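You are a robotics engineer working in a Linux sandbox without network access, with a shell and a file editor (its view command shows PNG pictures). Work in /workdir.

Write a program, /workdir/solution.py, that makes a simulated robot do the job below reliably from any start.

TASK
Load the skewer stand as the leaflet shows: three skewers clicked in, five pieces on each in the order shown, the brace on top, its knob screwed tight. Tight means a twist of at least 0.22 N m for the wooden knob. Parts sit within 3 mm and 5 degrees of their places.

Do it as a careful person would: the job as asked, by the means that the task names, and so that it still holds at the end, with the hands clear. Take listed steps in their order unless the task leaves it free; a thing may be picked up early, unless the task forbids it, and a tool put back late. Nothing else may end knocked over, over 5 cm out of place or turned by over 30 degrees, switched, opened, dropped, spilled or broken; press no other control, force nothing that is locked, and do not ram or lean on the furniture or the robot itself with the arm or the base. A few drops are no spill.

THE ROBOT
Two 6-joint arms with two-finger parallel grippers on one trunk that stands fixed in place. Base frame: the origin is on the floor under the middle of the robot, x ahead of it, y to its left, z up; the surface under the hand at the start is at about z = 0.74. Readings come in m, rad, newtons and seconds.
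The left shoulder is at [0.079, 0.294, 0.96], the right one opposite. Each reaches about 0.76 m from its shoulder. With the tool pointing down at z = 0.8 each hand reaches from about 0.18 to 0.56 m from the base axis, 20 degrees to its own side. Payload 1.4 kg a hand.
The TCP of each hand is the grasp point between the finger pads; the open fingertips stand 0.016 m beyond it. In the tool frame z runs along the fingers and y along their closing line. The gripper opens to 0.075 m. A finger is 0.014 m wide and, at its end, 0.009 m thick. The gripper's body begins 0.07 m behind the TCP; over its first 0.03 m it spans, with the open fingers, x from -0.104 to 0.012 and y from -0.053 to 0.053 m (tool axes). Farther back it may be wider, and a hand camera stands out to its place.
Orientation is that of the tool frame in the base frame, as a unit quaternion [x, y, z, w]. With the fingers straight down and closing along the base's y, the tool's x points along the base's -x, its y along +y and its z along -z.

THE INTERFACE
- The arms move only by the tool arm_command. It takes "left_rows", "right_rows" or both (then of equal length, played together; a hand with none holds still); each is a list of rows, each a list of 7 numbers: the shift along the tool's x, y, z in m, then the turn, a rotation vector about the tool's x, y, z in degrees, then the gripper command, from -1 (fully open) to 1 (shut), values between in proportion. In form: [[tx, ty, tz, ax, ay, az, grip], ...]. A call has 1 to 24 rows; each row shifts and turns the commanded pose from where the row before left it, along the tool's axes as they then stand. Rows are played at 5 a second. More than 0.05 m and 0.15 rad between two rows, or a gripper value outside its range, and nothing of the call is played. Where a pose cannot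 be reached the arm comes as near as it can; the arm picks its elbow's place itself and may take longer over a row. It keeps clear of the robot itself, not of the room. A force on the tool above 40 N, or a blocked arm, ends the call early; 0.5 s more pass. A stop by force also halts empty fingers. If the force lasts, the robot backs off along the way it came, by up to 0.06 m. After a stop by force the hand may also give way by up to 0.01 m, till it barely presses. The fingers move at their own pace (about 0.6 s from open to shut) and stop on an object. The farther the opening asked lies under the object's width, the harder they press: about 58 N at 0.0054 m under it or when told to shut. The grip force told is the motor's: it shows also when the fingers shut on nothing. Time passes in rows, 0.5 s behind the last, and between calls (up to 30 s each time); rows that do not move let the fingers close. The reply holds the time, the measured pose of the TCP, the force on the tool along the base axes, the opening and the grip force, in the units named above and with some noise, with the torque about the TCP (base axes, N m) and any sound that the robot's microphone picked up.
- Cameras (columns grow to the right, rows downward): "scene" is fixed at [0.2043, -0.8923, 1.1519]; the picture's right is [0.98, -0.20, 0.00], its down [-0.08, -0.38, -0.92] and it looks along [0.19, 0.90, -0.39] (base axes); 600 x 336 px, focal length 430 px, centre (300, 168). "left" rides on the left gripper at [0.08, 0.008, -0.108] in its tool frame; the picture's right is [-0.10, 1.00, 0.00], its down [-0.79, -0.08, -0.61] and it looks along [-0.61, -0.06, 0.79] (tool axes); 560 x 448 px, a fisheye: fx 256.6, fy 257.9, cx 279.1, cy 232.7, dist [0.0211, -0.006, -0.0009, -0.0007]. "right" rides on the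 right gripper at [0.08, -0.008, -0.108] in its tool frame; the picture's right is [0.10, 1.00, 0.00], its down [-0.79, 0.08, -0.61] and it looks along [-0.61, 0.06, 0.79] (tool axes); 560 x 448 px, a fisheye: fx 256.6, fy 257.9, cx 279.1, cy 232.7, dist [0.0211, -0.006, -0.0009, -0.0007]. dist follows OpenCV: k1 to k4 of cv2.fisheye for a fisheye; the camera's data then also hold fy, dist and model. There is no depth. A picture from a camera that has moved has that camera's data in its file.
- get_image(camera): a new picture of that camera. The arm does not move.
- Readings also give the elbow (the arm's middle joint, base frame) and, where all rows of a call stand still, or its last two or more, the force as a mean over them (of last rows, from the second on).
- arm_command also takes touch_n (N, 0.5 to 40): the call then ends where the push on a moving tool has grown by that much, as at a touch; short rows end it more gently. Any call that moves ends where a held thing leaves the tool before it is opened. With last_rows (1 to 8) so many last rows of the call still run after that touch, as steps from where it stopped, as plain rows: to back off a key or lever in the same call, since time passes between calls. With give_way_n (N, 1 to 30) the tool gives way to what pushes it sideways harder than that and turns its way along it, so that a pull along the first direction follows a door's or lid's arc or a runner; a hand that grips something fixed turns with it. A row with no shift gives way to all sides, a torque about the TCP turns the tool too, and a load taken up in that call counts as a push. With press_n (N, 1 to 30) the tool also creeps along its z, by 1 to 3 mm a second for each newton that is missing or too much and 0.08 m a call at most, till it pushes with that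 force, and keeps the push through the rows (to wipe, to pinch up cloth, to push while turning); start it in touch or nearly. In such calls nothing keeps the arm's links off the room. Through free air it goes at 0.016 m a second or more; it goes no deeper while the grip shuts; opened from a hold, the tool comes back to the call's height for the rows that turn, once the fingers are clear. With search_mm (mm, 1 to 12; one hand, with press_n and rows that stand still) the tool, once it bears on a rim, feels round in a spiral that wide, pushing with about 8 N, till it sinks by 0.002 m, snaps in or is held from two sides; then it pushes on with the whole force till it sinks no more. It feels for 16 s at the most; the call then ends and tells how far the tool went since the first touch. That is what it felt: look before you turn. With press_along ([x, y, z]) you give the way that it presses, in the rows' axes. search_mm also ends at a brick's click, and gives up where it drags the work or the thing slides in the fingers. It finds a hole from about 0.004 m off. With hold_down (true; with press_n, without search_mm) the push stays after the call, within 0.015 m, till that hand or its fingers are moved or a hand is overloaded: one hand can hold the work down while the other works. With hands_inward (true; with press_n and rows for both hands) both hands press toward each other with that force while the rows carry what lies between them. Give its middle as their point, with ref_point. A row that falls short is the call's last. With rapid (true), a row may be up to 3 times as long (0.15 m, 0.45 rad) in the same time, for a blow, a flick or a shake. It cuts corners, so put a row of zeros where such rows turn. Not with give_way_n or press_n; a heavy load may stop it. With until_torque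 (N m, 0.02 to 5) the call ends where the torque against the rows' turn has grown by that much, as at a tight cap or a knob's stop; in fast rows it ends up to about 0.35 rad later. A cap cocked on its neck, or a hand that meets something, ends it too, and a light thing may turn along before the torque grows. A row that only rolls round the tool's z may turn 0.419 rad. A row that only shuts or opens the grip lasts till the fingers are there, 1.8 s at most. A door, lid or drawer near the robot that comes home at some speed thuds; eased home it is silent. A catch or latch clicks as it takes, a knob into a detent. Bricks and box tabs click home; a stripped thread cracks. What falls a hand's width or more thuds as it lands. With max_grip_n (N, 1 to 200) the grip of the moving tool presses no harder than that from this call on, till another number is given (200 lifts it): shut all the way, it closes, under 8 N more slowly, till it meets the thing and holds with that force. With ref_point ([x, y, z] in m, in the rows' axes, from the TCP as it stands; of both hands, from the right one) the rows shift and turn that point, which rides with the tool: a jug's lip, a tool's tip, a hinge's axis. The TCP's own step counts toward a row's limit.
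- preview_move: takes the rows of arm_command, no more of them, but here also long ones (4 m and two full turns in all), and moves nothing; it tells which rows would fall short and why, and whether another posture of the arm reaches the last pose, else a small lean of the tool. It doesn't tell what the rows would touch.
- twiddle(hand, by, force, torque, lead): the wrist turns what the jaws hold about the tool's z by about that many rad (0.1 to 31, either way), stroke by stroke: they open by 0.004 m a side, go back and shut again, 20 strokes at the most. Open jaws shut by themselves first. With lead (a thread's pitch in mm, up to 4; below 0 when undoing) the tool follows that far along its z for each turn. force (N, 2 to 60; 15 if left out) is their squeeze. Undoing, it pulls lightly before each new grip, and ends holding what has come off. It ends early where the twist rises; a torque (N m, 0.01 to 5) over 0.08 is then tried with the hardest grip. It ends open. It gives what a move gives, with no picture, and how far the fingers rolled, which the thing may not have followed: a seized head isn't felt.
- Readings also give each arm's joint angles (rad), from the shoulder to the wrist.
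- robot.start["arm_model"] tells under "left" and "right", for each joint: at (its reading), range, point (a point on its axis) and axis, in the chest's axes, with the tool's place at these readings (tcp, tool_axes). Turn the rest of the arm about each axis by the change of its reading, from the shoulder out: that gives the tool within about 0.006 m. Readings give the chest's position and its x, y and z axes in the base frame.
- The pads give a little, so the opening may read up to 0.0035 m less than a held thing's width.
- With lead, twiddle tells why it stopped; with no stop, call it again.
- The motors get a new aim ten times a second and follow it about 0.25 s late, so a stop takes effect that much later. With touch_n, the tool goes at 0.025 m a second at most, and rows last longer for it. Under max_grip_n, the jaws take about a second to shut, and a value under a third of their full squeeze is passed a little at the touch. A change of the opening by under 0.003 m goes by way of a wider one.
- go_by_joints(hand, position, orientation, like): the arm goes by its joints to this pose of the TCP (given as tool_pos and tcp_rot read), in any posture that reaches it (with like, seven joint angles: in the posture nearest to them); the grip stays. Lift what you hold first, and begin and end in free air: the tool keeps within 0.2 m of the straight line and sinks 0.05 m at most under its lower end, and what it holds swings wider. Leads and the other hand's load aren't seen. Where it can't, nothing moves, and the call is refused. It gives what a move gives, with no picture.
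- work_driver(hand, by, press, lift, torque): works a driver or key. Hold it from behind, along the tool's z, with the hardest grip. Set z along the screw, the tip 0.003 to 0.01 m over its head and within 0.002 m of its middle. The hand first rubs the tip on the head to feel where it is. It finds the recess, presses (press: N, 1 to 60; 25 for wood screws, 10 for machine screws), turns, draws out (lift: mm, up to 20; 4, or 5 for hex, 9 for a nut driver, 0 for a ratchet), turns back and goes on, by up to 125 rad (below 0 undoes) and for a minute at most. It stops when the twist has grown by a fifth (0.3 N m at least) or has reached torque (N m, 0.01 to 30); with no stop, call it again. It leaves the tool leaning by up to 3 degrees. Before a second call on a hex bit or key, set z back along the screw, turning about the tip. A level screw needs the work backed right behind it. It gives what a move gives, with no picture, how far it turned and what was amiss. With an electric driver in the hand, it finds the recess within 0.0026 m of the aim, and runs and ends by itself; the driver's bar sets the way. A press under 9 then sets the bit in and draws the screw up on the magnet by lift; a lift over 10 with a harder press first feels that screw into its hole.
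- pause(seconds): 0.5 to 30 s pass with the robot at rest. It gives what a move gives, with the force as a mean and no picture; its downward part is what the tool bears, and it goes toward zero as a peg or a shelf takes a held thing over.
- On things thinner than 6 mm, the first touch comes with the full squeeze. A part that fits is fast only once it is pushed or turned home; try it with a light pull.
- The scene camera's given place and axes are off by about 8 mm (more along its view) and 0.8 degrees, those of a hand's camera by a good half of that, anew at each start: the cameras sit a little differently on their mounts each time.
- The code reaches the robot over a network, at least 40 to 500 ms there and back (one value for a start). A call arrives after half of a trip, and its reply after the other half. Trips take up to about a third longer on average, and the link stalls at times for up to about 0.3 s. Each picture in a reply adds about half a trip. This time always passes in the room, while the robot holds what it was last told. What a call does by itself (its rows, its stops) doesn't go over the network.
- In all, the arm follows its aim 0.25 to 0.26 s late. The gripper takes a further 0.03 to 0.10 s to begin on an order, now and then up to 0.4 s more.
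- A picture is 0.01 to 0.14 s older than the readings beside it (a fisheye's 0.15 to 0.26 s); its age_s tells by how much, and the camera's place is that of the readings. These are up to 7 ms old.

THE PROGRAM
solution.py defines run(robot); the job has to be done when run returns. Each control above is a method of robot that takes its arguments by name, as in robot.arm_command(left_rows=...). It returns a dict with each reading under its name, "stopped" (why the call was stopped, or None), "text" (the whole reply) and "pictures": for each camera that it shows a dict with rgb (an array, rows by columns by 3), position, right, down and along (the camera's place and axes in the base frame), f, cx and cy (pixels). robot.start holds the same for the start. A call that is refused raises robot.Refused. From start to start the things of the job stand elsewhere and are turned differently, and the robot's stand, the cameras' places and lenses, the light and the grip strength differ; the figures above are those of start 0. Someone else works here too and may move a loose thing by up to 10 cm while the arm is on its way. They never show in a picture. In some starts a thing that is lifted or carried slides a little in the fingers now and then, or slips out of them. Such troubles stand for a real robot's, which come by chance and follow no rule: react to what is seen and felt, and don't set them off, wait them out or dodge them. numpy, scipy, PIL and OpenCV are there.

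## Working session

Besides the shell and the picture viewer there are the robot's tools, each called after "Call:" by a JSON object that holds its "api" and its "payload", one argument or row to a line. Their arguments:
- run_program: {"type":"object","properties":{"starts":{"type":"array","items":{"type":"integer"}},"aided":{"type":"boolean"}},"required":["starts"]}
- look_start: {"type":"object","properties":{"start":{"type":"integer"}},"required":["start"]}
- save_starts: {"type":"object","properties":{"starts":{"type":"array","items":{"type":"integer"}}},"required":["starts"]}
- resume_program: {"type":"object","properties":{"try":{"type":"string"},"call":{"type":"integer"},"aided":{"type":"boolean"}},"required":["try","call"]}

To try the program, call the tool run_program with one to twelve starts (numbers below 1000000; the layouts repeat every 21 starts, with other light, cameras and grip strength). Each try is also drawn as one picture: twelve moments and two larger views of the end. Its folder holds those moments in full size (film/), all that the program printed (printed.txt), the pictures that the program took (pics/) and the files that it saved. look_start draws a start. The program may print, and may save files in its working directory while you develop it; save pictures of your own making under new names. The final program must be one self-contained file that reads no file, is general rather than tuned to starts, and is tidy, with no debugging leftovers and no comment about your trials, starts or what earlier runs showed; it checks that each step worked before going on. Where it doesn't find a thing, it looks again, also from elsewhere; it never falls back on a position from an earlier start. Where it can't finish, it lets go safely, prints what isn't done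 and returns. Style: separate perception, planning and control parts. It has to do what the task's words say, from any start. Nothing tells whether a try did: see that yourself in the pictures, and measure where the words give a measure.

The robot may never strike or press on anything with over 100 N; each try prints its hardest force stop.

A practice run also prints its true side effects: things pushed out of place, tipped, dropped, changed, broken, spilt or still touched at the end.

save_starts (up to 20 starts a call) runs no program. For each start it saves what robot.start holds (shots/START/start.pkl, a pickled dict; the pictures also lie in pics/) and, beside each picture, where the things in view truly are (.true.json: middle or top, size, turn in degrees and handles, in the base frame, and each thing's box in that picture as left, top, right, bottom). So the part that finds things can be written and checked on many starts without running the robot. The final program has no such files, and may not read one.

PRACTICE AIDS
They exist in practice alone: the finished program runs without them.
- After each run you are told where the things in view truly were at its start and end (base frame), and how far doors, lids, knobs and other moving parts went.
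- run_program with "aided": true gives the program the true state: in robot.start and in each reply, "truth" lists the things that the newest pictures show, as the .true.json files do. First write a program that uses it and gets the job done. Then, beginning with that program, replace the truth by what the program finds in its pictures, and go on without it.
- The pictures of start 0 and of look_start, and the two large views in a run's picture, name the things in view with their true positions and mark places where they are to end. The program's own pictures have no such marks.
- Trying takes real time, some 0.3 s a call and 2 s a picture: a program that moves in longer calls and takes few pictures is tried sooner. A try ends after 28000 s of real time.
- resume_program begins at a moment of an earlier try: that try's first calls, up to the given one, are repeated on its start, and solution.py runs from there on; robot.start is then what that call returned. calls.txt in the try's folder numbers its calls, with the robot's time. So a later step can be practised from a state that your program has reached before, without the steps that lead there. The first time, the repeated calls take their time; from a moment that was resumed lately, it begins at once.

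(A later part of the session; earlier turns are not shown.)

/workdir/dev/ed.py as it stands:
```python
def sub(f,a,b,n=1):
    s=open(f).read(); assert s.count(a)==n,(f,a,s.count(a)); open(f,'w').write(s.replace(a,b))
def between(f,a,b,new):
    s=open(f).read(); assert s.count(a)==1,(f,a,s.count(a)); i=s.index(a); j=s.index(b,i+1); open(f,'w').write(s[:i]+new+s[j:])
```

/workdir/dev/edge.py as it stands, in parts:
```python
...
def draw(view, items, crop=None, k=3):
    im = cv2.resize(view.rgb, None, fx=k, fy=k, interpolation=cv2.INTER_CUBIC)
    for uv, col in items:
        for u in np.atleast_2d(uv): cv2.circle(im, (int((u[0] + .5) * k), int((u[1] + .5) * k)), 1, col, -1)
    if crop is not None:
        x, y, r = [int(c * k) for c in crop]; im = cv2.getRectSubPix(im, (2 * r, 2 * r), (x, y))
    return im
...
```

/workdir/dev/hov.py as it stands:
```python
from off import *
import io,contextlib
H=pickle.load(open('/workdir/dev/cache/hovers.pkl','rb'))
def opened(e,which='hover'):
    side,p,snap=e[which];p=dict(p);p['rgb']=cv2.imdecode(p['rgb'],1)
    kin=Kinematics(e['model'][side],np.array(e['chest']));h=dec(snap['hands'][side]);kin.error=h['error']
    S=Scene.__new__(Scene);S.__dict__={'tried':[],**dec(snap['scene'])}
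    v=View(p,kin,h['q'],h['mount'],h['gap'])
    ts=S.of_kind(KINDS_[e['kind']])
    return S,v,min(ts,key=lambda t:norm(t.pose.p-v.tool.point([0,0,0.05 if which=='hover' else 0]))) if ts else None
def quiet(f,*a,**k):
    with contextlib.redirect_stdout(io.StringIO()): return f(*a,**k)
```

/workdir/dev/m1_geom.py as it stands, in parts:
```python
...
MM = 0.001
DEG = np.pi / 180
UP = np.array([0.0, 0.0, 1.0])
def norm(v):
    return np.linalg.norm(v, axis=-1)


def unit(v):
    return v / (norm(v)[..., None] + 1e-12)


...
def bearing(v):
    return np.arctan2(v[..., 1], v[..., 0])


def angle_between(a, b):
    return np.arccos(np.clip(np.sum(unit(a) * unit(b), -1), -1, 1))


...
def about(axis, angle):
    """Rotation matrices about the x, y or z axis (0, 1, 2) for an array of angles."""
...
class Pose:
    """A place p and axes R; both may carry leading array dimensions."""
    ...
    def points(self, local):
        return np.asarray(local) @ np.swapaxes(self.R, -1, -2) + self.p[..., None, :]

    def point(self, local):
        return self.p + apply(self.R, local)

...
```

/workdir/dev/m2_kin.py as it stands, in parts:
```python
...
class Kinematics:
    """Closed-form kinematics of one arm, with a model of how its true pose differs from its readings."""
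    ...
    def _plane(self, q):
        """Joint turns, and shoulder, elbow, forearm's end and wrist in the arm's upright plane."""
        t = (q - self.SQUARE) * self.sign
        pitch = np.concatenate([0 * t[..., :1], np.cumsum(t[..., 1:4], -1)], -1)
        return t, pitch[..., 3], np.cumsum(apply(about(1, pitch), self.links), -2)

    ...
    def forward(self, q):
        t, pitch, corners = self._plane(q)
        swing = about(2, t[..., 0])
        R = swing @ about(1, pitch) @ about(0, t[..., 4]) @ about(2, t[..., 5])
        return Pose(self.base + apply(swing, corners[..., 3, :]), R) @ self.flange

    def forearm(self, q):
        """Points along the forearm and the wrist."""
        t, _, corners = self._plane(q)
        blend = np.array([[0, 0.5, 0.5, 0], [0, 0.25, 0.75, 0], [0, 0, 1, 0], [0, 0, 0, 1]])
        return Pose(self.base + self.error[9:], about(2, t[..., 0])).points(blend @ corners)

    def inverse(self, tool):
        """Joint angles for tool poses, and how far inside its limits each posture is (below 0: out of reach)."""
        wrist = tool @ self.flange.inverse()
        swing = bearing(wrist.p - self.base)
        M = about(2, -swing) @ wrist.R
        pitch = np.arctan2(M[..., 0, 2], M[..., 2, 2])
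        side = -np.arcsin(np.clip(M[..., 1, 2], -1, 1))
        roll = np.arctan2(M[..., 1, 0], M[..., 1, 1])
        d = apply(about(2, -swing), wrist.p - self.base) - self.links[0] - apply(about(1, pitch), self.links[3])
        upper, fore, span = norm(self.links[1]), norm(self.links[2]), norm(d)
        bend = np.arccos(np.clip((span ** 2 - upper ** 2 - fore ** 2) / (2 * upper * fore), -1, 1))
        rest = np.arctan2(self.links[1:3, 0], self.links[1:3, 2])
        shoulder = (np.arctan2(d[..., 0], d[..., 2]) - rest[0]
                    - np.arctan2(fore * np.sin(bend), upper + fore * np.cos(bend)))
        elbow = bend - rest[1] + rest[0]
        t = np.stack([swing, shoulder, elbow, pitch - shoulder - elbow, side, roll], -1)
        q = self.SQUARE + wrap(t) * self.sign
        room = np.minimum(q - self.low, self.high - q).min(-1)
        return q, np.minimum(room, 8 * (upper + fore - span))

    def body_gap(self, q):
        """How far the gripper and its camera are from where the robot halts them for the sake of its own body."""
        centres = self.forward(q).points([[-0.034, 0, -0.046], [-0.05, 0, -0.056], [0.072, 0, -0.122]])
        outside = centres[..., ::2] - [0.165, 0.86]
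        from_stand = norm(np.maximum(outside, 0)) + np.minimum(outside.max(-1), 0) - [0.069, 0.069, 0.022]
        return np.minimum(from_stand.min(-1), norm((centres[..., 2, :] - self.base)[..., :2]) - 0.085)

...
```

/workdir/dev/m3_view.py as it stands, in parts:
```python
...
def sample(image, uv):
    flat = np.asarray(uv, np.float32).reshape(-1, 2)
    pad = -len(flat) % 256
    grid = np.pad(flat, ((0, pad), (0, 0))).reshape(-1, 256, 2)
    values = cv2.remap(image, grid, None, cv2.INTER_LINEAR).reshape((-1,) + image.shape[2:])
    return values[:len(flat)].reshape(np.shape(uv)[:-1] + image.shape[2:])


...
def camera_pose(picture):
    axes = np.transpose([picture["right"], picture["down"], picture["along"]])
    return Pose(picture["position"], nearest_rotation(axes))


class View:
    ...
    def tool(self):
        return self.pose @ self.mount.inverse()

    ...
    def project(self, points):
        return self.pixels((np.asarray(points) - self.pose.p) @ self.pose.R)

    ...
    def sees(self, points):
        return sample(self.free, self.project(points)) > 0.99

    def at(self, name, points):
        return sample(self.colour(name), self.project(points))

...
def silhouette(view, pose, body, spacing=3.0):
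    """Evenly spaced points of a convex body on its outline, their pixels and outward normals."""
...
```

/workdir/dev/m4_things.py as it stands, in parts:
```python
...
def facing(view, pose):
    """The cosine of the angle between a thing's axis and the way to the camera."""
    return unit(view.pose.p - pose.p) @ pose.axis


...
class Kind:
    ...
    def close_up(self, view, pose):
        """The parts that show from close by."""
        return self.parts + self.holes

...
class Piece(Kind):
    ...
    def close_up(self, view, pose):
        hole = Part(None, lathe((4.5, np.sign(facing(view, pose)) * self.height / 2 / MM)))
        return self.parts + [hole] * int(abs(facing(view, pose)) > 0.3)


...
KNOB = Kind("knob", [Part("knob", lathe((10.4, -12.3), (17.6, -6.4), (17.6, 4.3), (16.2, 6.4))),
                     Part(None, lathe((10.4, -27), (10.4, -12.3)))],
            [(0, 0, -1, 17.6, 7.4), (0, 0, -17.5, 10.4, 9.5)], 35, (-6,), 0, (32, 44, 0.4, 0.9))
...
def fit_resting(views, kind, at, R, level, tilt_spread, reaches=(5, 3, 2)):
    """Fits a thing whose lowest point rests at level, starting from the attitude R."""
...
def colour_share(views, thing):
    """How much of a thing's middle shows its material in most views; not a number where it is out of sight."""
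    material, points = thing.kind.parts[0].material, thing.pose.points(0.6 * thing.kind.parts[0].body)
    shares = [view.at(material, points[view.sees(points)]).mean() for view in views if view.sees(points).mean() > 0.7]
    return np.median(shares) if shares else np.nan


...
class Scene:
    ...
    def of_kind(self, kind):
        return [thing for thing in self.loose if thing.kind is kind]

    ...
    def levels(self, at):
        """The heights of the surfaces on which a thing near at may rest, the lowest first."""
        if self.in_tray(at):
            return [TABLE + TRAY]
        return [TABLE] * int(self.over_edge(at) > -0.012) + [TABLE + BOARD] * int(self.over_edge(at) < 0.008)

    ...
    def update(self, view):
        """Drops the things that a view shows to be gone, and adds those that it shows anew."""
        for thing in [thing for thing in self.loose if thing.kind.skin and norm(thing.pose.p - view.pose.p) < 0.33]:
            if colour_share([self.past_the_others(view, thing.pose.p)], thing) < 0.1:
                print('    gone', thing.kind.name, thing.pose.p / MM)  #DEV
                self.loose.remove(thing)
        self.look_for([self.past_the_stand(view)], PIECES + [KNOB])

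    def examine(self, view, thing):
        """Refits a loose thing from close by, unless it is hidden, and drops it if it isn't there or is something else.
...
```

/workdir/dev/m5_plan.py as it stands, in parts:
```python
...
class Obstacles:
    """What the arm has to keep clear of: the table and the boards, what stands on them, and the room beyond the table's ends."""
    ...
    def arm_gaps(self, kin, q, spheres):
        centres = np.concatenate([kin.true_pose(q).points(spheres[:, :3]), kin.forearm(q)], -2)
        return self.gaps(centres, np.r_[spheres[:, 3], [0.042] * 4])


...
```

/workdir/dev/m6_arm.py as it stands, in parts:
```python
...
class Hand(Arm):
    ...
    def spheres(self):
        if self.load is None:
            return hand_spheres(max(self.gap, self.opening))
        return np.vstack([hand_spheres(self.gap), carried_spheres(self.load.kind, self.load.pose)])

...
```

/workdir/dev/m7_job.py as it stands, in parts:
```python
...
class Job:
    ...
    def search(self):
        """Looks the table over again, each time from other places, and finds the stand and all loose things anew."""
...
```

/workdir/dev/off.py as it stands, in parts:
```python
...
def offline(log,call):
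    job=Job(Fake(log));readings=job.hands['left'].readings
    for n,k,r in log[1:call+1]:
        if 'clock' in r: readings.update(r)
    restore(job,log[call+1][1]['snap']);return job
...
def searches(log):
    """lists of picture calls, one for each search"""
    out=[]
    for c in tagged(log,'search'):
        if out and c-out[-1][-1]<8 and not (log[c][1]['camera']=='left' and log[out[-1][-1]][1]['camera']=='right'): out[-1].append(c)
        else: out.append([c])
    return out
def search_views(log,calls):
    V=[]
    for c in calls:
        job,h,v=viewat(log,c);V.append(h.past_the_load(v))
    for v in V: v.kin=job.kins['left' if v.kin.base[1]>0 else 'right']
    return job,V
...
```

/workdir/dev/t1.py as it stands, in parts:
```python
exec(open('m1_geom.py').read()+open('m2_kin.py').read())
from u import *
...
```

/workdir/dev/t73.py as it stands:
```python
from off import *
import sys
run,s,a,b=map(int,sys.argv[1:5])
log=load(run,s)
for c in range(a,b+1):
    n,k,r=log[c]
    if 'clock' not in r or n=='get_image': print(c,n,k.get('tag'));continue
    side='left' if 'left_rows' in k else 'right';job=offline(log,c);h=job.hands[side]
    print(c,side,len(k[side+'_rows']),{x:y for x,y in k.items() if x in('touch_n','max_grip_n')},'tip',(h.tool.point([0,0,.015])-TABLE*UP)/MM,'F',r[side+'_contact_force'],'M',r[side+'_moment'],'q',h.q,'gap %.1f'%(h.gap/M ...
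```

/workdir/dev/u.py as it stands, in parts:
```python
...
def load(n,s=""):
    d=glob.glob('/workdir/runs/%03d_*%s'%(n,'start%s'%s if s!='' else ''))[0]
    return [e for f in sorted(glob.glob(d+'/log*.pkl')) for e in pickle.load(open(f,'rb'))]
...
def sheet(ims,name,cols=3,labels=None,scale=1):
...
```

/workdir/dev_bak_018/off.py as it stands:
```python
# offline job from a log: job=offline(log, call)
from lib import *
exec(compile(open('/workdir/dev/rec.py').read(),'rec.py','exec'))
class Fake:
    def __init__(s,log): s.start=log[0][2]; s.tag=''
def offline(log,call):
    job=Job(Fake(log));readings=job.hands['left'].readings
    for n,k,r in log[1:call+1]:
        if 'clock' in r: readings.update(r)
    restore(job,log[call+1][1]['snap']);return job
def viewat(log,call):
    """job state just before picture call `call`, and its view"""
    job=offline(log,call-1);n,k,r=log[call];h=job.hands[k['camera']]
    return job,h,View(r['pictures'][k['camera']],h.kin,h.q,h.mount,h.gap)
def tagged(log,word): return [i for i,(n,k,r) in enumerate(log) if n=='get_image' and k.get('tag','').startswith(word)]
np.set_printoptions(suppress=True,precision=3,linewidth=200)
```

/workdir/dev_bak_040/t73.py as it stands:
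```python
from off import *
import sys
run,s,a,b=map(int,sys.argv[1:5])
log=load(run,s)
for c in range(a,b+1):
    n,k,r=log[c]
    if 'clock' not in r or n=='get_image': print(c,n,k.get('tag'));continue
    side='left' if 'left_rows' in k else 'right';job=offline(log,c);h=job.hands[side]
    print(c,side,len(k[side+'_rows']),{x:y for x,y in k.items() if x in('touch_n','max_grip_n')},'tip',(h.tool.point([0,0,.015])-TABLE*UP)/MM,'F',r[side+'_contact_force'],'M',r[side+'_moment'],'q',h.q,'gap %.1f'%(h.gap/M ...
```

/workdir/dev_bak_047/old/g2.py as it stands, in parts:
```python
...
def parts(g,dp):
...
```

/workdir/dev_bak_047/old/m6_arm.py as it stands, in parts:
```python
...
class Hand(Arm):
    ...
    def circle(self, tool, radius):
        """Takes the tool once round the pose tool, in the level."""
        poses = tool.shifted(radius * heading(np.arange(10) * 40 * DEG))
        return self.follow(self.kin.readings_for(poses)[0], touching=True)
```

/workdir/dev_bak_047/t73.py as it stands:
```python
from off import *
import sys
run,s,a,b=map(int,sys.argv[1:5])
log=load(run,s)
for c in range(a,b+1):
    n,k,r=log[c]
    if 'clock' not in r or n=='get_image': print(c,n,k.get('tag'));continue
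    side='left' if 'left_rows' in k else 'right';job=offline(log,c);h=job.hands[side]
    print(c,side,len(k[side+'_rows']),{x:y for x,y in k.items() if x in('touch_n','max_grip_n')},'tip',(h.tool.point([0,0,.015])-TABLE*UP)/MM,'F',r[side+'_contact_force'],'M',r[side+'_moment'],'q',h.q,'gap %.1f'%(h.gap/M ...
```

View /workdir/v/a.png

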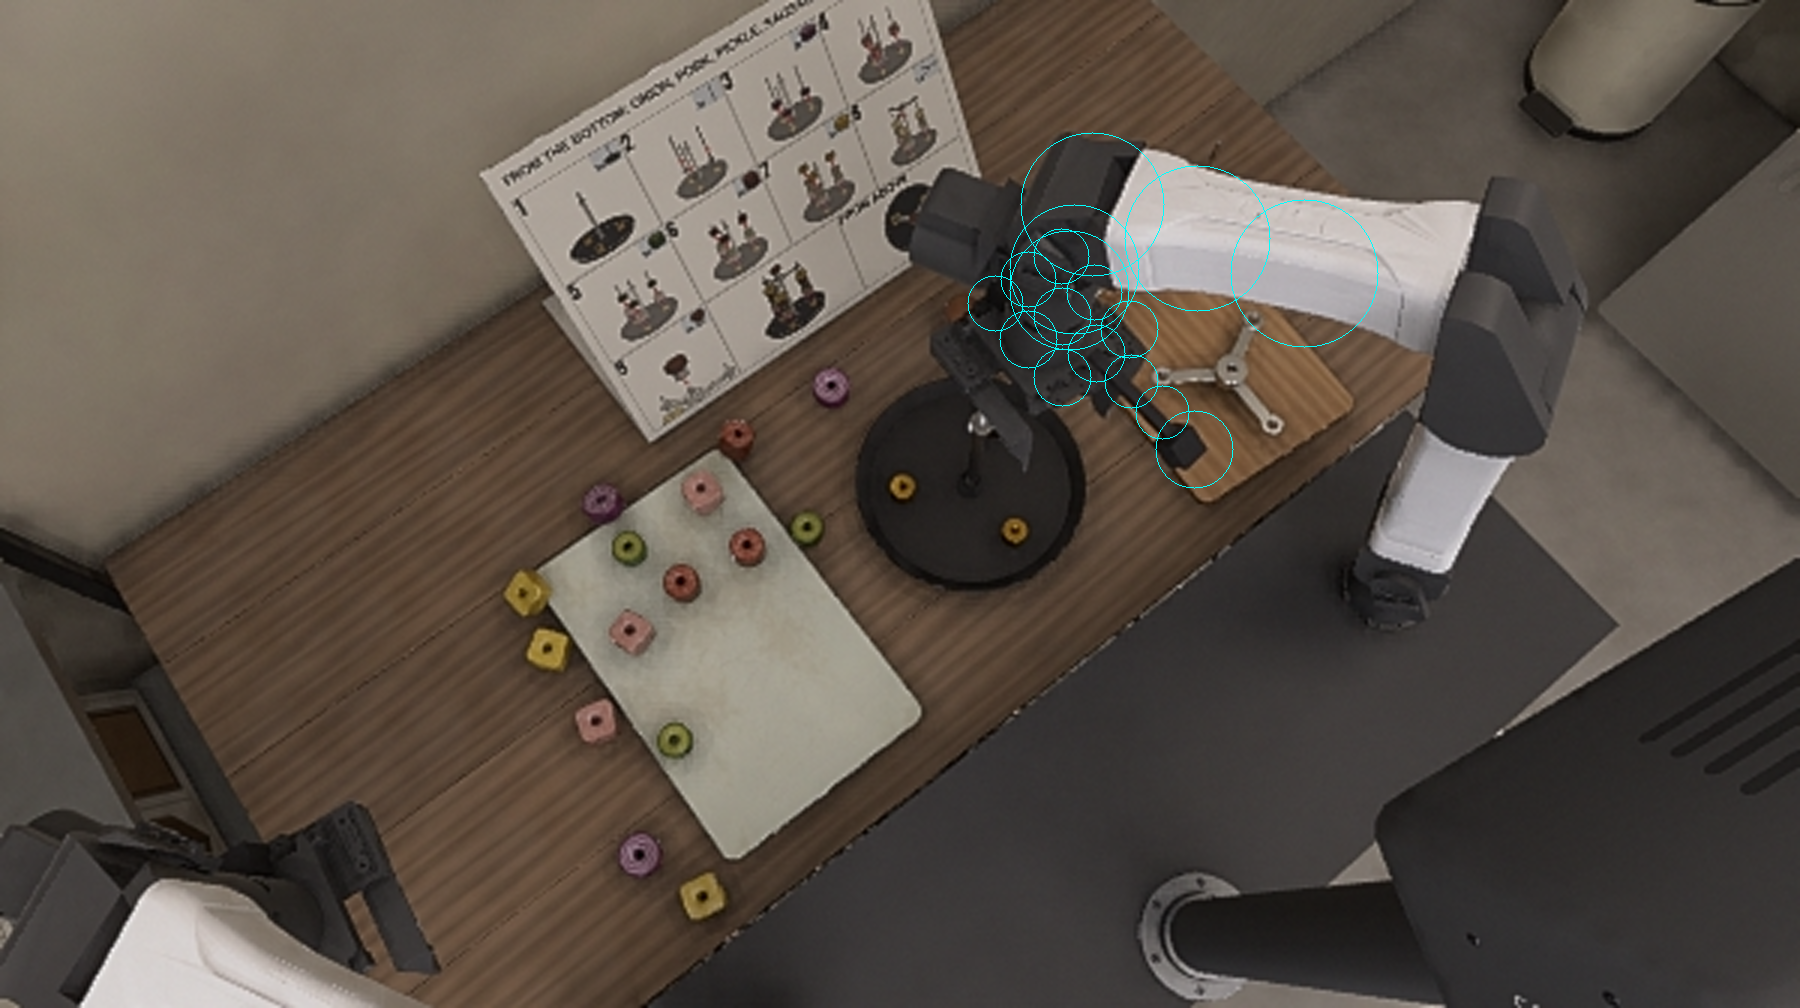

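```bash
cd /workdir/dev; cat > _e.py <<'E'
from ed import *
between('m2_kin.py','    def forearm(self, q):','    def inverse(self, tool):','''    def forearm(self, q):
        """Points along the forearm, the wrist and the motor that stands out ahead of that."""
        t, pitch, corners = self._plane(q)
        blend = np.array([[0, 0.5, 0.5, 0], [0, 0.25, 0.75, 0], [0, 0, 1, 0], [0, 0, 0, 1]])
        motor = corners[..., 3:, :] + about(1, pitch)[..., None, :, 0] * [[0.04], [0.075]]
        return Pose(self.base + self.error[9:], about(2, t[..., 0])).points(np.concatenate([blend @ corners, motor], -2))

''')
sub('m5_plan.py','[0.042] * 4]','[0.042] * 6]')
E
cat ed.py; python _e.py; sed -n '/def forearm/,/def inverse/p' m2_kin.py; cat > _a.py <<'E'
from off import *
ims=[]
for s in (504,503,509,510):
  log=load(47,s)
  st=log[0][2];p=st['pictures']['scene'];im=np.asarray(p['rgb'],np.uint8)
  P=camera_pose(p)
  def pr(x):
    l=P.inverse().points(np.atleast_2d(x));return l[:,:2]/l[:,2:]*p['f']+[p['cx'],p['cy']],p['f']/l[:,2]
  im=cv2.resize(im,None,fx=3,fy=3,interpolation=cv2.INTER_CUBIC)
  for sd in ('right','left'):
    kin=Kinematics(st['arm_model'][sd],np.array(st['chest position']));q=np.array(st[sd+'_joint angles'])[kin.joints]
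    C=kin.forearm(q);uv,k=pr(C)
    for u,kk in zip(uv,k): cv2.circle(im,tuple(((u+.5)*3).astype(int)),int(.042*kk*3),(0,255,255),1)
  ims.append(cv2.resize(im,None,fx=.5,fy=.5,interpolation=cv2.INTER_AREA))
  if s==504:
    for c in (229,230,233):
      job=offline(log,c);h=job.hands['left'];print(Obstacles(job.scene).arm_gaps(h.kin,h.q,h.spheres()))
sheet(ims,'a',2)
E
python _a.py
```

```text
def sub(f,a,b,n=1):
    s=open(f).read(); assert s.count(a)==n,(f,a,s.count(a)); open(f,'w').write(s.replace(a,b))
def between(f,a,b,new):
    s=open(f).read(); assert s.count(a)==1,(f,a,s.count(a)); i=s.index(a); j=s.index(b,i+1); open(f,'w').write(s[:i]+new+s[j:])
    def forearm(self, q):
        """Points along the forearm, the wrist and the motor that stands out ahead of that."""
        t, pitch, corners = self._plane(q)
        blend = np.array([[0, 0.5, 0.5, 0], [0, 0.25, 0.75, 0], [0, 0, 1, 0], [0, 0, 0, 1]])
        motor = corners[..., 3:, :] + about(1, pitch)[..., None, :, 0] * [[0.04], [0.075]]
        return Pose(self.base + self.error[9:], about(2, t[..., 0])).points(np.concatenate([blend @ corners, motor], -2))

    def inverse(self, tool):
(np.float64(0.04382518956429897), np.float64(0.041656005412340165))
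(np.float64(0.023775089009313157), np.float64(-0.018138880476355555))
(np.float64(0.01719032691183132), np.float64(-0.01851791386306286))
```

View /workdir/v/a.png

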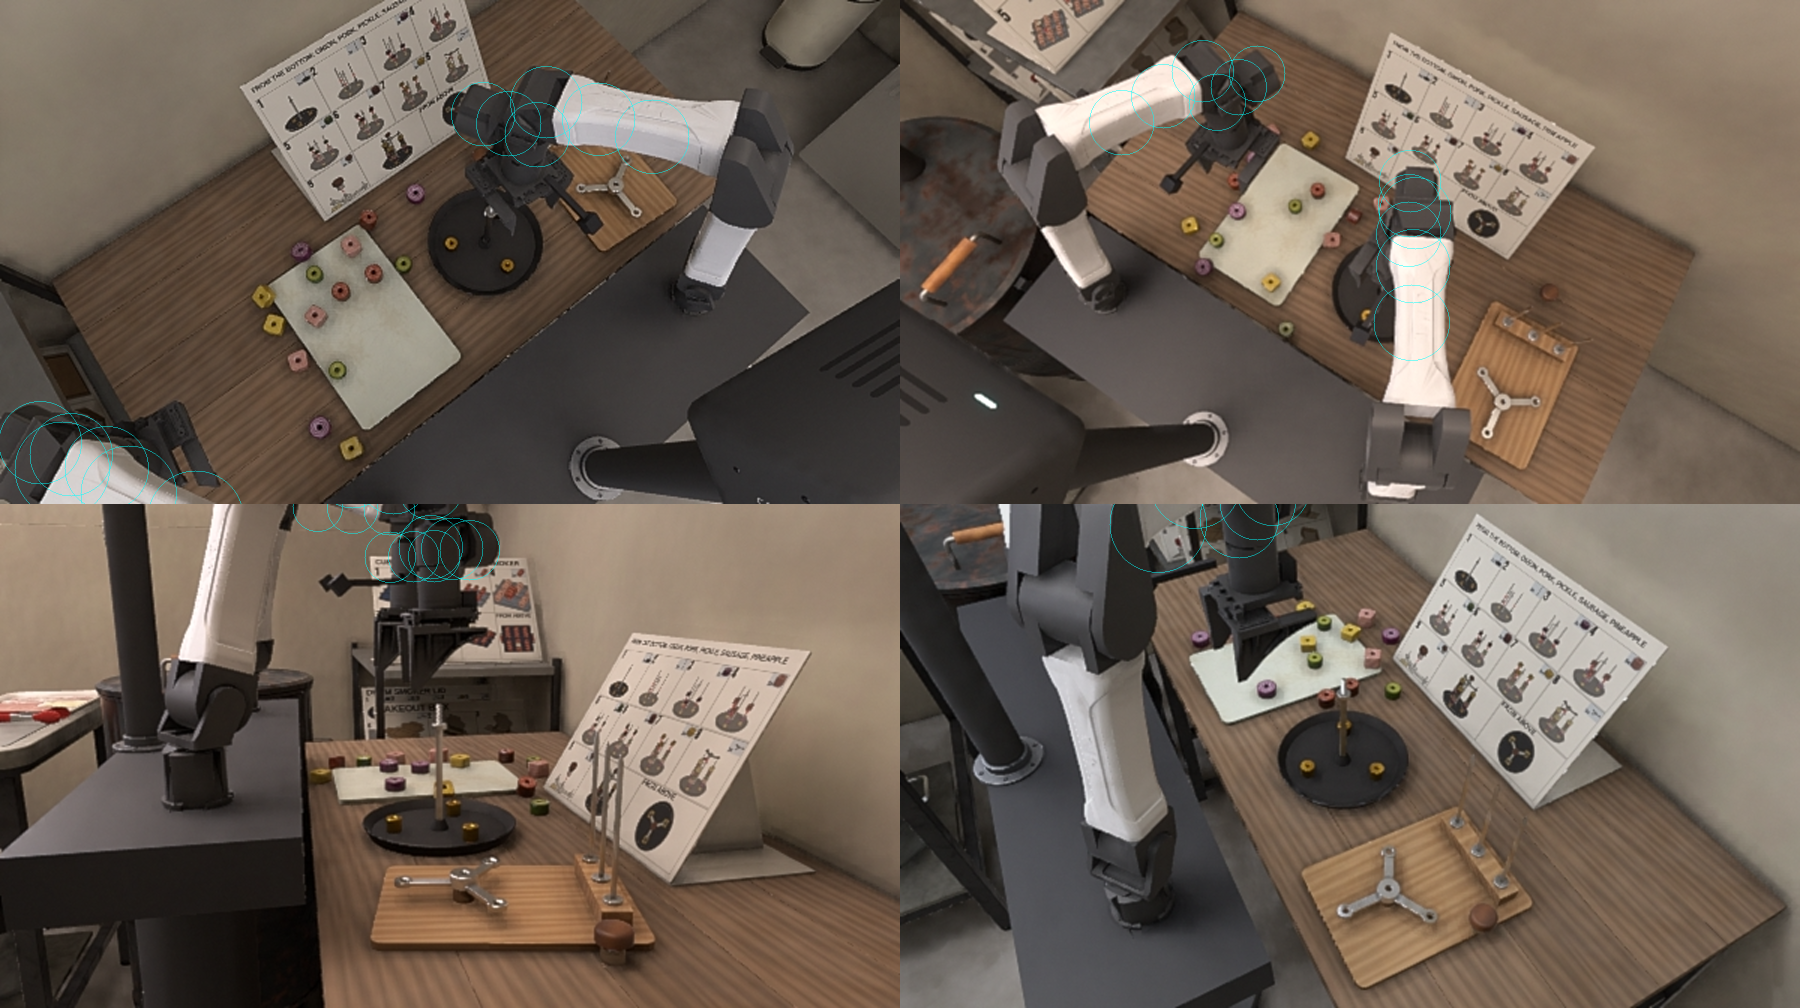

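```bash
cd /workdir/dev; python t73.py 47 506 393 404; python t73.py 47 508 196 214; cat > _a.py <<'E'
from off import *
import re
for run,s in [(47,506),(47,503),(47,504),(41,422),(41,438),(37,222)]:
    log=load(run,s)
    for c,(n,k,r) in enumerate(log):
        if n=='arm_command' and 'out of reach' in r['text']:
            line=[l for l in r['text'].splitlines() if 'out of reach' in l][0]
            side,q0,lead,doubt,goals,q1,l1=k['follow'] if 'follow' in k else [None]*7
            if side is None: continue
            job=offline(log,c);kin=job.kins[side];row=int(re.search(r'row (\d+)',line).group(1))
            g=goals[min(row-1,len(goals)-1)]
            print(run,s,c,side,line[60:170]);print('    gaps',kin.body_gap(goals)/MM,'tool',kin.forward(g).p/MM,'cam',kin.forward(g).point([0.072,0,-0.122])/MM,'q',g)
E
python _a.py
```

```text
393 get_image done pineapple
394 left 14 {} tip [291.545 249.944  58.472] F [0.4, -0.1, -0.2] M [-0.01, 0.03, -0.02] q [ 0.293 -0.005  2.587  0.354  1.895  0.761] gap 47.7 
395 get_image hover pineapple
396 left 5 {} tip [294.679 255.225  40.403] F [-0.3, -0.7, 3.1] M [-0.09, 0.38, 0.06] q [0.262 0.077 2.604 0.255 1.876 0.705] gap 47.7 
397 left 3 {} tip [290.679 253.663  54.402] F [0.7, -0.1, 0.3] M [0.0, -0.03, 0.0] q [ 0.274 -0.007  2.615  0.307  1.878  0.705] gap 47.7 
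398 get_image hover pineapple
399 left 4 {} tip [286.802 257.377  44.576] F [0.1, -0.9, 0.0] M [0.0, 0.0, -0.01] q [0.262 0.026 2.635 0.267 1.873 0.689] gap 47.7 
400 left 19 {} tip [295.087 284.282  53.102] F [0.7, 0.4, 0.2] M [0.0, 0.01, -0.02] q [-0.183  0.098  2.524  0.487  1.052 -1.258] gap 47.7 
401 get_image hover pineapple
402 left 4 {} tip [304.472 268.454  35.426] F [0.2, 0.1, -0.2] M [0.0, -0.01, -0.02] q [-0.115  0.166  2.559  0.321  1.056 -1.182] gap 47.7 
403 left 4 {'touch_n': 12} tip [308.63  258.805  16.408] F [0.9, 0.8, 0.3] M [-0.03, 0.04, -0.02] q [-0.072  0.253  2.574  0.195  1.066 -1.129] gap 47.7 
404 get_image at pineapple
196 right 7 {} tip [616.514   4.208 172.099] F [-2.3, -1.5, -0.7] M [-0.01, 0.01, 0.01] q [0.588 0.958 0.815 0.607 1.969 0.506] gap 46.5 
197 right 7 {} tip [593.777 -31.317  51.531] F [-1.4, -0.7, 0.4] M [-0.01, 0.0, 0.02] q [0.567 1.091 0.949 0.572 2.023 0.634] gap 46.5 
198 get_image hover pork
199 right 6 {} tip [615.596 -35.972  32.594] F [-2.9, -1.6, 0.5] M [0.02, 0.06, 0.0] q [0.543 1.244 0.719 0.66  2.032 0.66 ] gap 46.5 
200 right 2 {} tip [612.891 -36.482  30.391] F [0.6, 0.3, -0.8] M [0.01, -0.01, 0.0] q [0.543 1.244 0.723 0.668 2.028 0.667] gap 46.5 
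201 right 5 {'touch_n': 12} tip [625.412 -40.069  18.739] F [-3.7, -2.8, 0.4] M [-0.01, -0.03, 0.02] q [0.527 1.339 0.579 0.71  2.023 0.654] gap 46.5 
202 right 4 {'touch_n': 12} tip [627.088 -38.954  11.535] F [-1.9, -1.2, 0.4] M [-0.01, -0.02, -0.01] q [0.525 1.372 0.539 0.717 2.014 0.648] gap 46.5 
203 get_image at pork
204 right 2 {} tip [629.62  -38.694   9.023] F [0.7, 2.5, 4.3] M [-0.11, -0.07, 0.0] q [0.525 1.375 0.548 0.693 2.019 0.644] gap 46.5 
205 right 4 {'touch_n': 12} tip [628.478 -36.414   8.999] F [2.1, 1.8, 0.7] M [0.0, -0.01, 0.02] q [0.529 1.363 0.574 0.675 2.019 0.646] gap 46.7 
206 right 2 {} tip [629.907 -41.193   7.847] F [-1.3, -0.8, -0.7] M [0.02, -0.03, -0.01] q [0.527 1.365 0.578 0.67  2.039 0.642] gap 46.7 
207 right 2 {} tip [631.058 -40.4     7.597] F [1.5, 1.3, 1.8] M [-0.07, 0.04, -0.03] q [0.527 1.361 0.59  0.653 2.037 0.635] gap 46.7 
208 right 5 {} tip [605.503 -38.859  10.695] F [0.9, 0.4, -0.6] M [0.02, 0.03, 0.01] q [0.557 1.3   0.682 0.702 2.068 0.675] gap 46.7 
209 right 2 {} tip [623.711 -37.086  20.705] F [2.0, 0.6, 0.2] M [0.01, 0.03, 0.0] q [0.555 1.297 0.682 0.623 2.101 0.644] gap 46.7 
210 right 2 {} tip [618.515 -38.616  18.143] F [-0.1, 0.1, -0.7] M [0.02, -0.04, -0.01] q [0.555 1.297 0.682 0.648 2.094 0.649] gap 46.7 
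211 right 2 {} tip [621.741 -37.698  22.153] F [-2.8, -1.7, 1.0] M [0.0, 0.01, -0.03] q [0.553 1.295 0.674 0.644 2.091 0.644] gap 46.7 
212 right 4 {'touch_n': 12} tip [633.992 -33.841  30.616] F [-2.3, -2.3, 0.1] M [0.02, 0.02, -0.01] q [0.548 1.318 0.609 0.642 2.089 0.639] gap 46.7 
213 get_image at pork
214 right 5 {} tip [614.249 -33.81   35.164] F [2.8, 1.9, -0.5] M [-0.02, 0.03, -0.01] q [0.567 1.234 0.747 0.632 2.101 0.656] gap 46.7 
47 506 396 left w 3 (row 3: the arm would meet the robot's body; short by 0.006 m and 0.017 rad)
    gaps [11.431  5.729  2.684  2.417] tool [282.968 266.097 781.262] cam [187.964 208.349 869.054] q [0.251 0.106 2.613 0.195 1.871 0.684]
47 506 399 left w 2 (row 2: the arm would meet the robot's body; short by 0.015 m and 0.017 rad)
    gaps [5.317 1.674 2.111] tool [283.227 265.986 780.835] cam [186.983 210.58  868.786] q [0.249 0.105 2.617 0.184 1.863 0.659]
47 503 154 left w 5 (row 5: the arm would meet the robot's body; short by 0.006 m and 0.035 rad)
    gaps [30.962 34.122 24.607 14.2   11.265 11.352 11.043  8.621  3.439] tool [240.736 283.357 853.03 ] cam [153.413 276.841 964.386] q [ 0.097 -0.177  2.496  0.694  1.612  0.138]
47 503 155 left w 1 (row 1: the arm would meet the robot's body; short by 0.012 m and 0.07 rad)
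    gaps [16.28  20.006 23.634 18.178 13.259 11.793] tool [235.49  272.682 843.154] cam [155.15  265.399 959.603] q [ 0.1   -0.114  2.495  0.686  1.569  0.217]
47 504 157 left w 1 (row 1: the arm would meet the robot's body; short by 0.005 m and 0.017 rad)
    gaps [2.403] tool [220.524 355.292 754.296] cam [166.109 341.665 884.378] q [-0.291  0.377  2.482  0.407  1.593 -0.073]
47 504 158 left w 1 (row 1: the arm would meet the robot's body; short by 0.006 m and 0.035 rad)
    gaps [2.403] tool [220.524 355.292 754.296] cam [166.109 341.665 884.378] q [-0.291  0.377  2.482  0.407  1.593 -0.073]
47 504 173 left w 1 (row 1: the arm would meet the robot's body; short by 0.003 m and 0.017 rad)
    gaps [1.41] tool [220.581 352.782 754.237] cam [162.505 349.71  883.41 ] q [-0.229  0.356  2.51   0.381  1.607 -0.205]
47 504 174 left w 1 (row 1: the arm would meet the robot's body; short by 0.007 m and 0.035 rad)
    gaps [1.057] tool [220.492 352.773 753.848] cam [162.496 349.709 883.057] q [-0.229  0.358  2.51   0.379  1.607 -0.205]
47 504 175 left w 1 (row 1: the arm would meet the robot's body; short by 0.007 m and 0.035 rad)
    gaps [1.057] tool [220.492 352.773 753.848] cam [162.496 349.709 883.057] q [-0.229  0.358  2.51   0.379  1.607 -0.205]
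41 422 473 left w 3 (row 3: the arm would meet the robot's body; short by 0.007 m and 0.017 rad)
    gaps [12.901  7.142  4.262  4.084] tool [285.208 266.601 780.033] cam [190.104 208.845 867.712] q [0.243 0.113 2.612 0.182 1.866 0.683]
41 438 90 right ow 2 (row 2: joint 4 at its end (1 is at the shoulder); short by 0.008 m and 0.0 rad)
    gaps [282.935 285.203 286.979] tool [ 500.053 -141.569  890.232] cam [ 432.712 -173.596 1010.679] q [ 0.349  1.201  0.304  1.616  1.56  -0.08 ]
```

```bash
cd /workdir/dev; cat > t95.py <<'E'
# examine on all cached hovers; prints the odd ones and draws them
from hov import *
import sys
from multiprocessing import Pool
def one(i):
    e=H[i];S,v,t=opened(e)
    if t is None or norm(t.pose.p-v.tool.p)>0.09: return None
    was=t.pose
    buf=io.StringIO()
    with contextlib.redirect_stdout(buf):
        S.update(v)
        seen=S.examine(v,t) if t in S.loose else None
    gone=t not in S.loose
    p=seen or was
    turn_=min(angle_between(p.axis,was.axis),np.pi if t.kind is KNOB else angle_between(-p.axis,was.axis))/DEG
    sight=unit(was.p-v.pose.p);d=p.p-was.p
    return dict(i=i,gone=gone,turn=turn_,deep=d@sight/MM,side=norm(d-sight*(d@sight))/MM,text=' '.join(l.strip() for l in buf.getvalue().splitlines() if not l.strip().startswith('new')),p=(p.p,p.R),was=(was.p,was.R),facing=facing(v,was))
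if __name__=='__main__':
    ids=eval(sys.argv[2]) if len(sys.argv)>2 else range(len(H))
    R=[r for r in Pool(2).map(one,ids) if r];pickle.dump(R,open('cache/ex_%s.pkl'%sys.argv[1],'wb'))
    for r in R:
        e=H[r['i']]
        if r['gone'] or r['turn']>15 or abs(r['deep'])>9 or r['side']>9 or len(sys.argv)>2: print(r['i'],e['run'],e['start'],e['call'],e['kind'],'GONE'*r['gone'],'turn %.0f deep %.0f side %.0f face %.2f'%(r['turn'],r['deep'],r['side'],r['facing']),r['text'][:110])
E
cat > t96.py <<'E'
from hov import *
import sys
R={r['i']:r for r in pickle.load(open('cache/ex_%s.pkl'%sys.argv[1],'rb'))};ims=[];lab=[]
for i in eval(sys.argv[2]):
    e=H[i];S,v,t=opened(e);r=R[i];p,was=Pose(*r['p']),Pose(*r['was'])
    items=[(silhouette(v,q,part.body)[1],col) for q,col in ((was,(255,0,0)),(p,(0,255,255))) for part in t.kind.close_up(v,q)]
    ims.append(draw(v,items,crop=(*v.project(was.p),70),k=2));lab.append('%d %s %.0f>%.0f'%(i,e['kind'],angle_between(was.axis,UP)/DEG,angle_between(p.axis,UP)/DEG))
sheet(ims,'a',6,lab)
E
time OMP_NUM_THREADS=1 python t95.py old
```

```text
21 37 223 169 pork GONE turn 0 deep 0 side 0 face 0.75 gone pork [521.06  -65.64  754.048]
41 37 226 270 pickle GONE turn 0 deep 0 side 0 face 0.63 gone pickle [502.49  298.264 749.459]
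43 37 226 292 pickle  turn 40 deep 5 side 5 face 0.25 ways ['24: 0.58', '2: 0.82'] examine [-0.596  0.867 -5.572] tilt 2 agree 0.82
73 37 228 186 pork GONE turn 0 deep 0 side 0 face 0.43 gone pork [455.208 338.446 752.564]
77 37 228 279 pickle  turn 0 deep 2 side 10 face 0.38 ways ['0: 0.81', '80: 0.48', '12: 0.59', '6: 0.60'] examine [-1.836  6.307 -1.043] tilt 0 agree 0.81
80 37 228 346 sausage  turn 0 deep -1 side 9 face 0.67 ways ['3: 0.85', '80: 0.51', '3: 0.82', '56: 0.53'] examine [ 0.255  6.063 -1.315] tilt 3 agree 0.85
84 37 228 440 pineapple GONE turn 0 deep 0 side 0 face 0.53 gone pineapple [405.869 354.065 750.031]
99 37 229 332 sausage  turn 0 deep 5 side 9 face 0.33 ways ['3: 0.74', '88: 0.48', '38: 0.76', '3: 0.76'] examine [-1.697  8.492  0.132] tilt 3 agree 0.74
106 41 421 125 onion GONE turn 0 deep 0 side 0 face 0.54 gone onion [390.79  227.032 759.396]
108 41 421 143 onion  turn 0 deep 0 side 14 face 0.72 ways ['4: 0.88', '4: 0.89', '5: 0.88', '89: 0.72'] examine [-1.683 11.213  0.   ] tilt 4 agree 0.88
127 41 422 241 pork GONE turn 0 deep 0 side 0 face 0.33 gone pork [635.447 -41.633 752.814]
156 41 423 430 knob GONE turn 0 deep 0 side 0 face 0.74 gone knob [ 554.443 -400.903  767.   ]
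163 41 424 192 pork  turn 0 deep 9 side 3 face 0.31 ways ['1: 0.72', '1: 0.78', '78: 0.59', '2: 0.83'] examine [0.022 9.702 0.073] tilt 2 agree 0.83
184 41 425 264 sausage  turn 21 deep 5 side 1 face 0.82 ways ['39: 0.66', '24: 0.85', '92: 0.69', '8: 0.40'] examine [-1.248  4.397 -3.203] tilt 24 agree 0.85
209 41 437 115 onion GONE turn 0 deep 0 side 0 face 0.53 gone onion [585.962 288.965 758.949]
215 41 437 178 onion  turn 0 deep 1 side 10 face 0.65 ways ['3: 0.92', '3: 0.92', '3: 0.92', '83: 0.73'] examine [-2.863  8.01   0.   ] tilt 3 agree 0.92
269 47 502 222 pork GONE turn 0 deep 0 side 0 face 0.08 gone pork [663.603 195.2   760.164]
276 47 503 153 onion  turn 16 deep 9 side 5 face 0.97 ways ['24: 0.67', '11: 0.77'] examine [-2.805  0.606 -3.245] tilt 11 agree 0.77
282 47 503 254 pickle GONE turn 0 deep 0 side 0 face 0.63 gone pickle [414.14  142.886 760.027]
284 47 503 278 pickle  turn 0 deep 10 side 13 face 0.64 ways ['2: 0.92', '2: 0.93', '3: 0.93', '84: 0.59'] examine [ 12.622 -11.366  -1.485] tilt 2 agree 0.92
299 47 504 132 onion GONE turn 0 deep 0 side 0 face 0.61 gone onion [264.029 313.396 748.458]
300 47 504 134 onion  turn 0 deep 3 side 15 face 0.96 ways ['6: 0.41', '2: 0.54', '1: 0.54', '85: 0.55'] examine [-7.312 13.354  2.188] tilt 1 agree 0.54
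301 47 504 136 onion  turn 0 deep 9 side 1 face 0.96 ways ['10: 0.68', '12: 0.73', '9: 0.60', '86: 0.66'] examine [ 1.648  1.882 -0.   ] tilt 10 agree 0.68
306 47 504 218 onion  turn 0 deep 10 side 3 face 1.00 ways ['2: 0.70', '4: 0.75'] examine [ -1.868   1.759 -10.349] tilt 2 agree 0.70
308 47 504 238 onion  turn 0 deep 0 side 10 face 0.81 ways ['4: 0.91', '4: 0.91', '5: 0.91', '79: 0.67'] examine [6.663 5.341 0.   ] tilt 4 agree 0.91
326 47 505 145 onion  turn 0 deep 10 side 2 face 1.00 ways ['4: 0.77', '2: 0.77', '6: 0.76', '85: 0.63'] examine [  0.355  -0.926 -10.058] tilt 4 agree 0.77
328 47 505 166 onion  turn 0 deep -2 side 12 face 0.81 ways ['4: 0.89', '6: 0.88', '4: 0.88', '86: 0.44'] examine [-4.613  9.275  0.   ] tilt 4 agree 0.89
384 47 508 217 pork  turn 90 deep -5 side 3 face 0.37 ways ['8: 0.45', '3: 0.59', '90: 0.63', '32: 0.51'] examine [-4.222  3.856  1.815] tilt 90 agree 0.63
385 47 508 225 pork  turn 90 deep 8 side 3 face 0.97 ways ['81: 0.59', '2: 0.79', '88: 0.77', '1: 0.71'] examine [-2.637  8.26  -1.815] tilt 2 agree 0.79
404 47 509 223 pickle GONE turn 0 deep 0 side 0 face 0.66 gone pickle [602.453 226.256 749.507]
409 47 509 308 sausage  turn 36 deep -3 side 3 face 0.96 ways ['43: 0.42', '96: 0.38', '24: 0.56', '12: 0.60'] examine [-4.168 -1.083 -4.77 ] tilt 12 agree 0.60
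419 47 509 527 knob  turn 17 deep 1 side 4 face 0.38 ways ['100: 0.72', '81: 0.39', '9: 0.29', '35: 0.32'] examine [ 1.223  3.203 -0.244] tilt 100 agree 0.72
420 47 509 530 knob GONE turn 0 deep 0 side 0 face -0.97 gone knob [353.918 170.197 768.064]
421 47 509 557 knob  turn 19 deep 2 side 2 face 0.38 ways ['98: 0.69', '97: 0.68', '177: 0.30', '158: 0.36'] examine [-1.169 -1.555  0.192] tilt 98 agree 0.69
422 47 509 560 knob GONE turn 0 deep 0 side 0 face -0.96 gone knob [353.481 169.715 768.023]
423 47 509 589 knob GONE turn 0 deep 0 side 0 face 1.00 gone knob [354.023 169.579 769.471]
424 47 509 617 knob GONE turn 0 deep 0 side 0 face 0.96 gone knob [355.41  173.236 769.172]
425 47 509 643 knob  turn 21 deep 2 side 1 face 0.37 ways ['104: 0.74', '75: 0.36', '2: 0.37', '29: 0.41'] examine [-0.598 -1.327  0.25 ] tilt 104 agree 0.74
427 47 509 670 knob  turn 21 deep 4 side 5 face 0.96 ways ['68: 0.67', '67: 0.75', '10: 0.74', '8: 0.72'] examine [0.23  6.096 1.057] tilt 67 agree 0.75
428 47 509 674 knob  turn 113 deep 8 side 5 face 0.02 ways ['67: 0.30', '74: 0.35', '174: 0.44', '164: 0.46'] examine [ -2.693  -3.285 -13.664] tilt 164 agree 0.46
429 47 509 676 knob  turn 99 deep -10 side 6 face -1.00 ways ['176: 0.26', '81: 0.52', '176: 0.27', '160: 0.16'] examine [ 0.965 -6.233 11.99 ] tilt 81 agree 0.52
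430 47 509 679 knob GONE turn 0 deep 0 side 0 face 0.96 gone knob [271.697 216.061 768.39 ]
449 47 511 140 onion  turn 13 deep 11 side 4 face 0.97 ways ['5: 0.69', '13: 0.78'] examine [ 4.482  4.653 -9.659] tilt 13 agree 0.78
real	0m56.996s
user	1m49.785s
sys	0m1.134s
```

```bash
cd /workdir/dev; cat > _a.py <<'E'
from hov import *
log=load(47,509);ims=[];lab=[]
for n,calls in enumerate(searches(log)):
    if calls[0]<520: continue
    job,V=search_views(log,calls);S=job.scene
    quiet(S.renew,V)
    t=S.of_kind(KNOB)[0];at=t.pose.p
    shown=sorted([v for v in V if v.sees(at[None]).all()],key=lambda v:norm(v.pose.p-at))[:5]
    print(calls[0],'found tilt %.0f'%(angle_between(t.pose.axis,UP)/DEG),at/MM,[round(facing(v,t.pose),2) for v in shown])
    for tilt in (70,80,90,100,110):
        R=about(2,bearing(t.pose.axis))@about(1,tilt*DEG)
        f=fit_resting(shown,KNOB,at,R,S.levels(at)[-1],5*DEG)
        print('   ',tilt,'%.0f agree %.2f'%(angle_between(f.pose.axis,UP)/DEG,f.agreement),f.x[:3]/MM)
    R=about(2,bearing(t.pose.axis))@about(1,90*DEG);f=fit_resting(shown,KNOB,at,R,S.levels(at)[-1],.5*DEG)
    for v in shown[:4]:
        ims.append(draw(v,[(silhouette(v,f.pose,part.body)[1],(0,255,255)) for part in KNOB.parts],crop=(*v.project(at),40),k=4));lab.append(calls[0])
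sheet(ims[:4]+ims[-4:],'a',4,lab[:4]+lab[-4:])
for i in range(418,431):
    S,v,t=opened(H[i]);pts=t.pose.points(0.6*KNOB.parts[0].body);uv=v.project(pts)
    print(i,'share %.2f'%colour_share([v],t),'hue',np.percentile(sample(v.hue,uv),[10,50,90]),'chroma',np.percentile(sample(v.chroma,uv),[10,50,90]),'light',np.median(sample(v.light,uv)))
E
python _a.py
```

```text
533 found tilt 79 [354.65  171.27  767.831] [np.float64(0.22), np.float64(0.11), np.float64(0.46), np.float64(0.21), np.float64(-0.48)]
    70 80 agree 0.45 [-0.172  0.308 -0.491]
    80 89 agree 0.56 [-0.237 -0.524 -0.176]
    90 101 agree 0.72 [-0.485 -1.733 -0.934]
    100 102 agree 0.73 [-0.623 -2.035 -1.067]
    110 103 agree 0.71 [-0.675 -2.168 -1.116]
564 found tilt 68 [354.023 169.579 769.471] [np.float64(0.83), np.float64(0.31), np.float64(0.61), np.float64(0.23), np.float64(0.44)]
    70 85 agree 0.44 [1.315 2.029 1.003]
    80 94 agree 0.57 [0.792 0.635 0.522]
    90 100 agree 0.64 [ 0.559 -0.513 -1.15 ]
    100 101 agree 0.64 [ 0.532 -0.675 -1.379]
    110 101 agree 0.64 [ 0.527 -0.741 -1.548]
591 found tilt 76 [355.41  173.236 769.172] [np.float64(-0.06), np.float64(-0.07), np.float64(0.23), np.float64(-0.44), np.float64(-0.54)]
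    70 69 agree 0.42 [-0.117  0.91  -0.261]
    80 80 agree 0.44 [-0.219 -0.051 -0.157]
    90 83 agree 0.44 [-0.391 -0.623 -0.298]
    100 96 agree 0.66 [-1.1   -2.893 -1.006]
    110 99 agree 0.53 [-1.541 -2.843 -0.805]
619 found tilt 83 [354.532 170.688 767.867] [np.float64(0.2), np.float64(0.42), np.float64(0.07), np.float64(0.2), np.float64(-0.56)]
    70 92 agree 0.62 [-0.041 -0.428 -0.15 ]
    80 96 agree 0.63 [-0.295 -0.616 -0.016]
    90 100 agree 0.68 [-0.287 -1.29  -1.066]
    100 103 agree 0.71 [-0.457 -1.657 -1.216]
    110 104 agree 0.70 [-0.478 -1.834 -1.378]
682 found tilt 81 [271.643 216.97  767.61 ] [np.float64(0.22), np.float64(0.3), np.float64(0.09), np.float64(0.6), np.float64(0.74)]
    70 88 agree 0.47 [-0.292 -0.162 -0.552]
    80 89 agree 0.51 [-0.538 -0.118  0.203]
    90 91 agree 0.40 [-0.213  0.208 -0.331]
    100 101 agree 0.64 [ 0.642  1.217 -1.392]
    110 102 agree 0.58 [ 0.649  1.182 -1.368]
418 share 0.43 hue [21.154 32.512 39.094] chroma [0.232 0.315 0.458] light 0.32812488
419 share 0.40 hue [18.473 30.689 38.418] chroma [0.23  0.318 0.451] light 0.33621293
420 share 0.09 hue [ 40.039  91.545 125.884] chroma [0.043 0.064 0.477] light 1.2782073
421 share 0.39 hue [22.75  32.754 66.903] chroma [0.114 0.312 0.46 ] light 0.36719033
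422 share 0.03 hue [ 44.426 106.025 131.022] chroma [0.04  0.055 0.364] light 1.4902347
423 share 0.03 hue [23.451 45.76  50.631] chroma [0.206 0.296 0.357] light 0.32358104
424 share 0.03 hue [32.22  45.337 50.103] chroma [0.252 0.306 0.367] light 0.34516457
425 share 0.34 hue [22.331 30.917 46.04 ] chroma [0.143 0.299 0.418] light 0.362409
426 share 0.96 hue [32.806 38.305 42.364] chroma [0.408 0.495 0.537] light 0.18510729
427 share 0.22 hue [38.006 44.738 48.877] chroma [0.285 0.348 0.376] light 0.21985707
428 share 0.30 hue [-137.526   35.996  107.903] chroma [0.03  0.089 0.442] light 1.1317954
429 share 0.63 hue [26.948 33.621 41.075] chroma [0.04  0.39  0.487] light 0.2125571
430 share 0.05 hue [42.82  47.32  55.592] chroma [0.265 0.319 0.381] light 0.17862608
```

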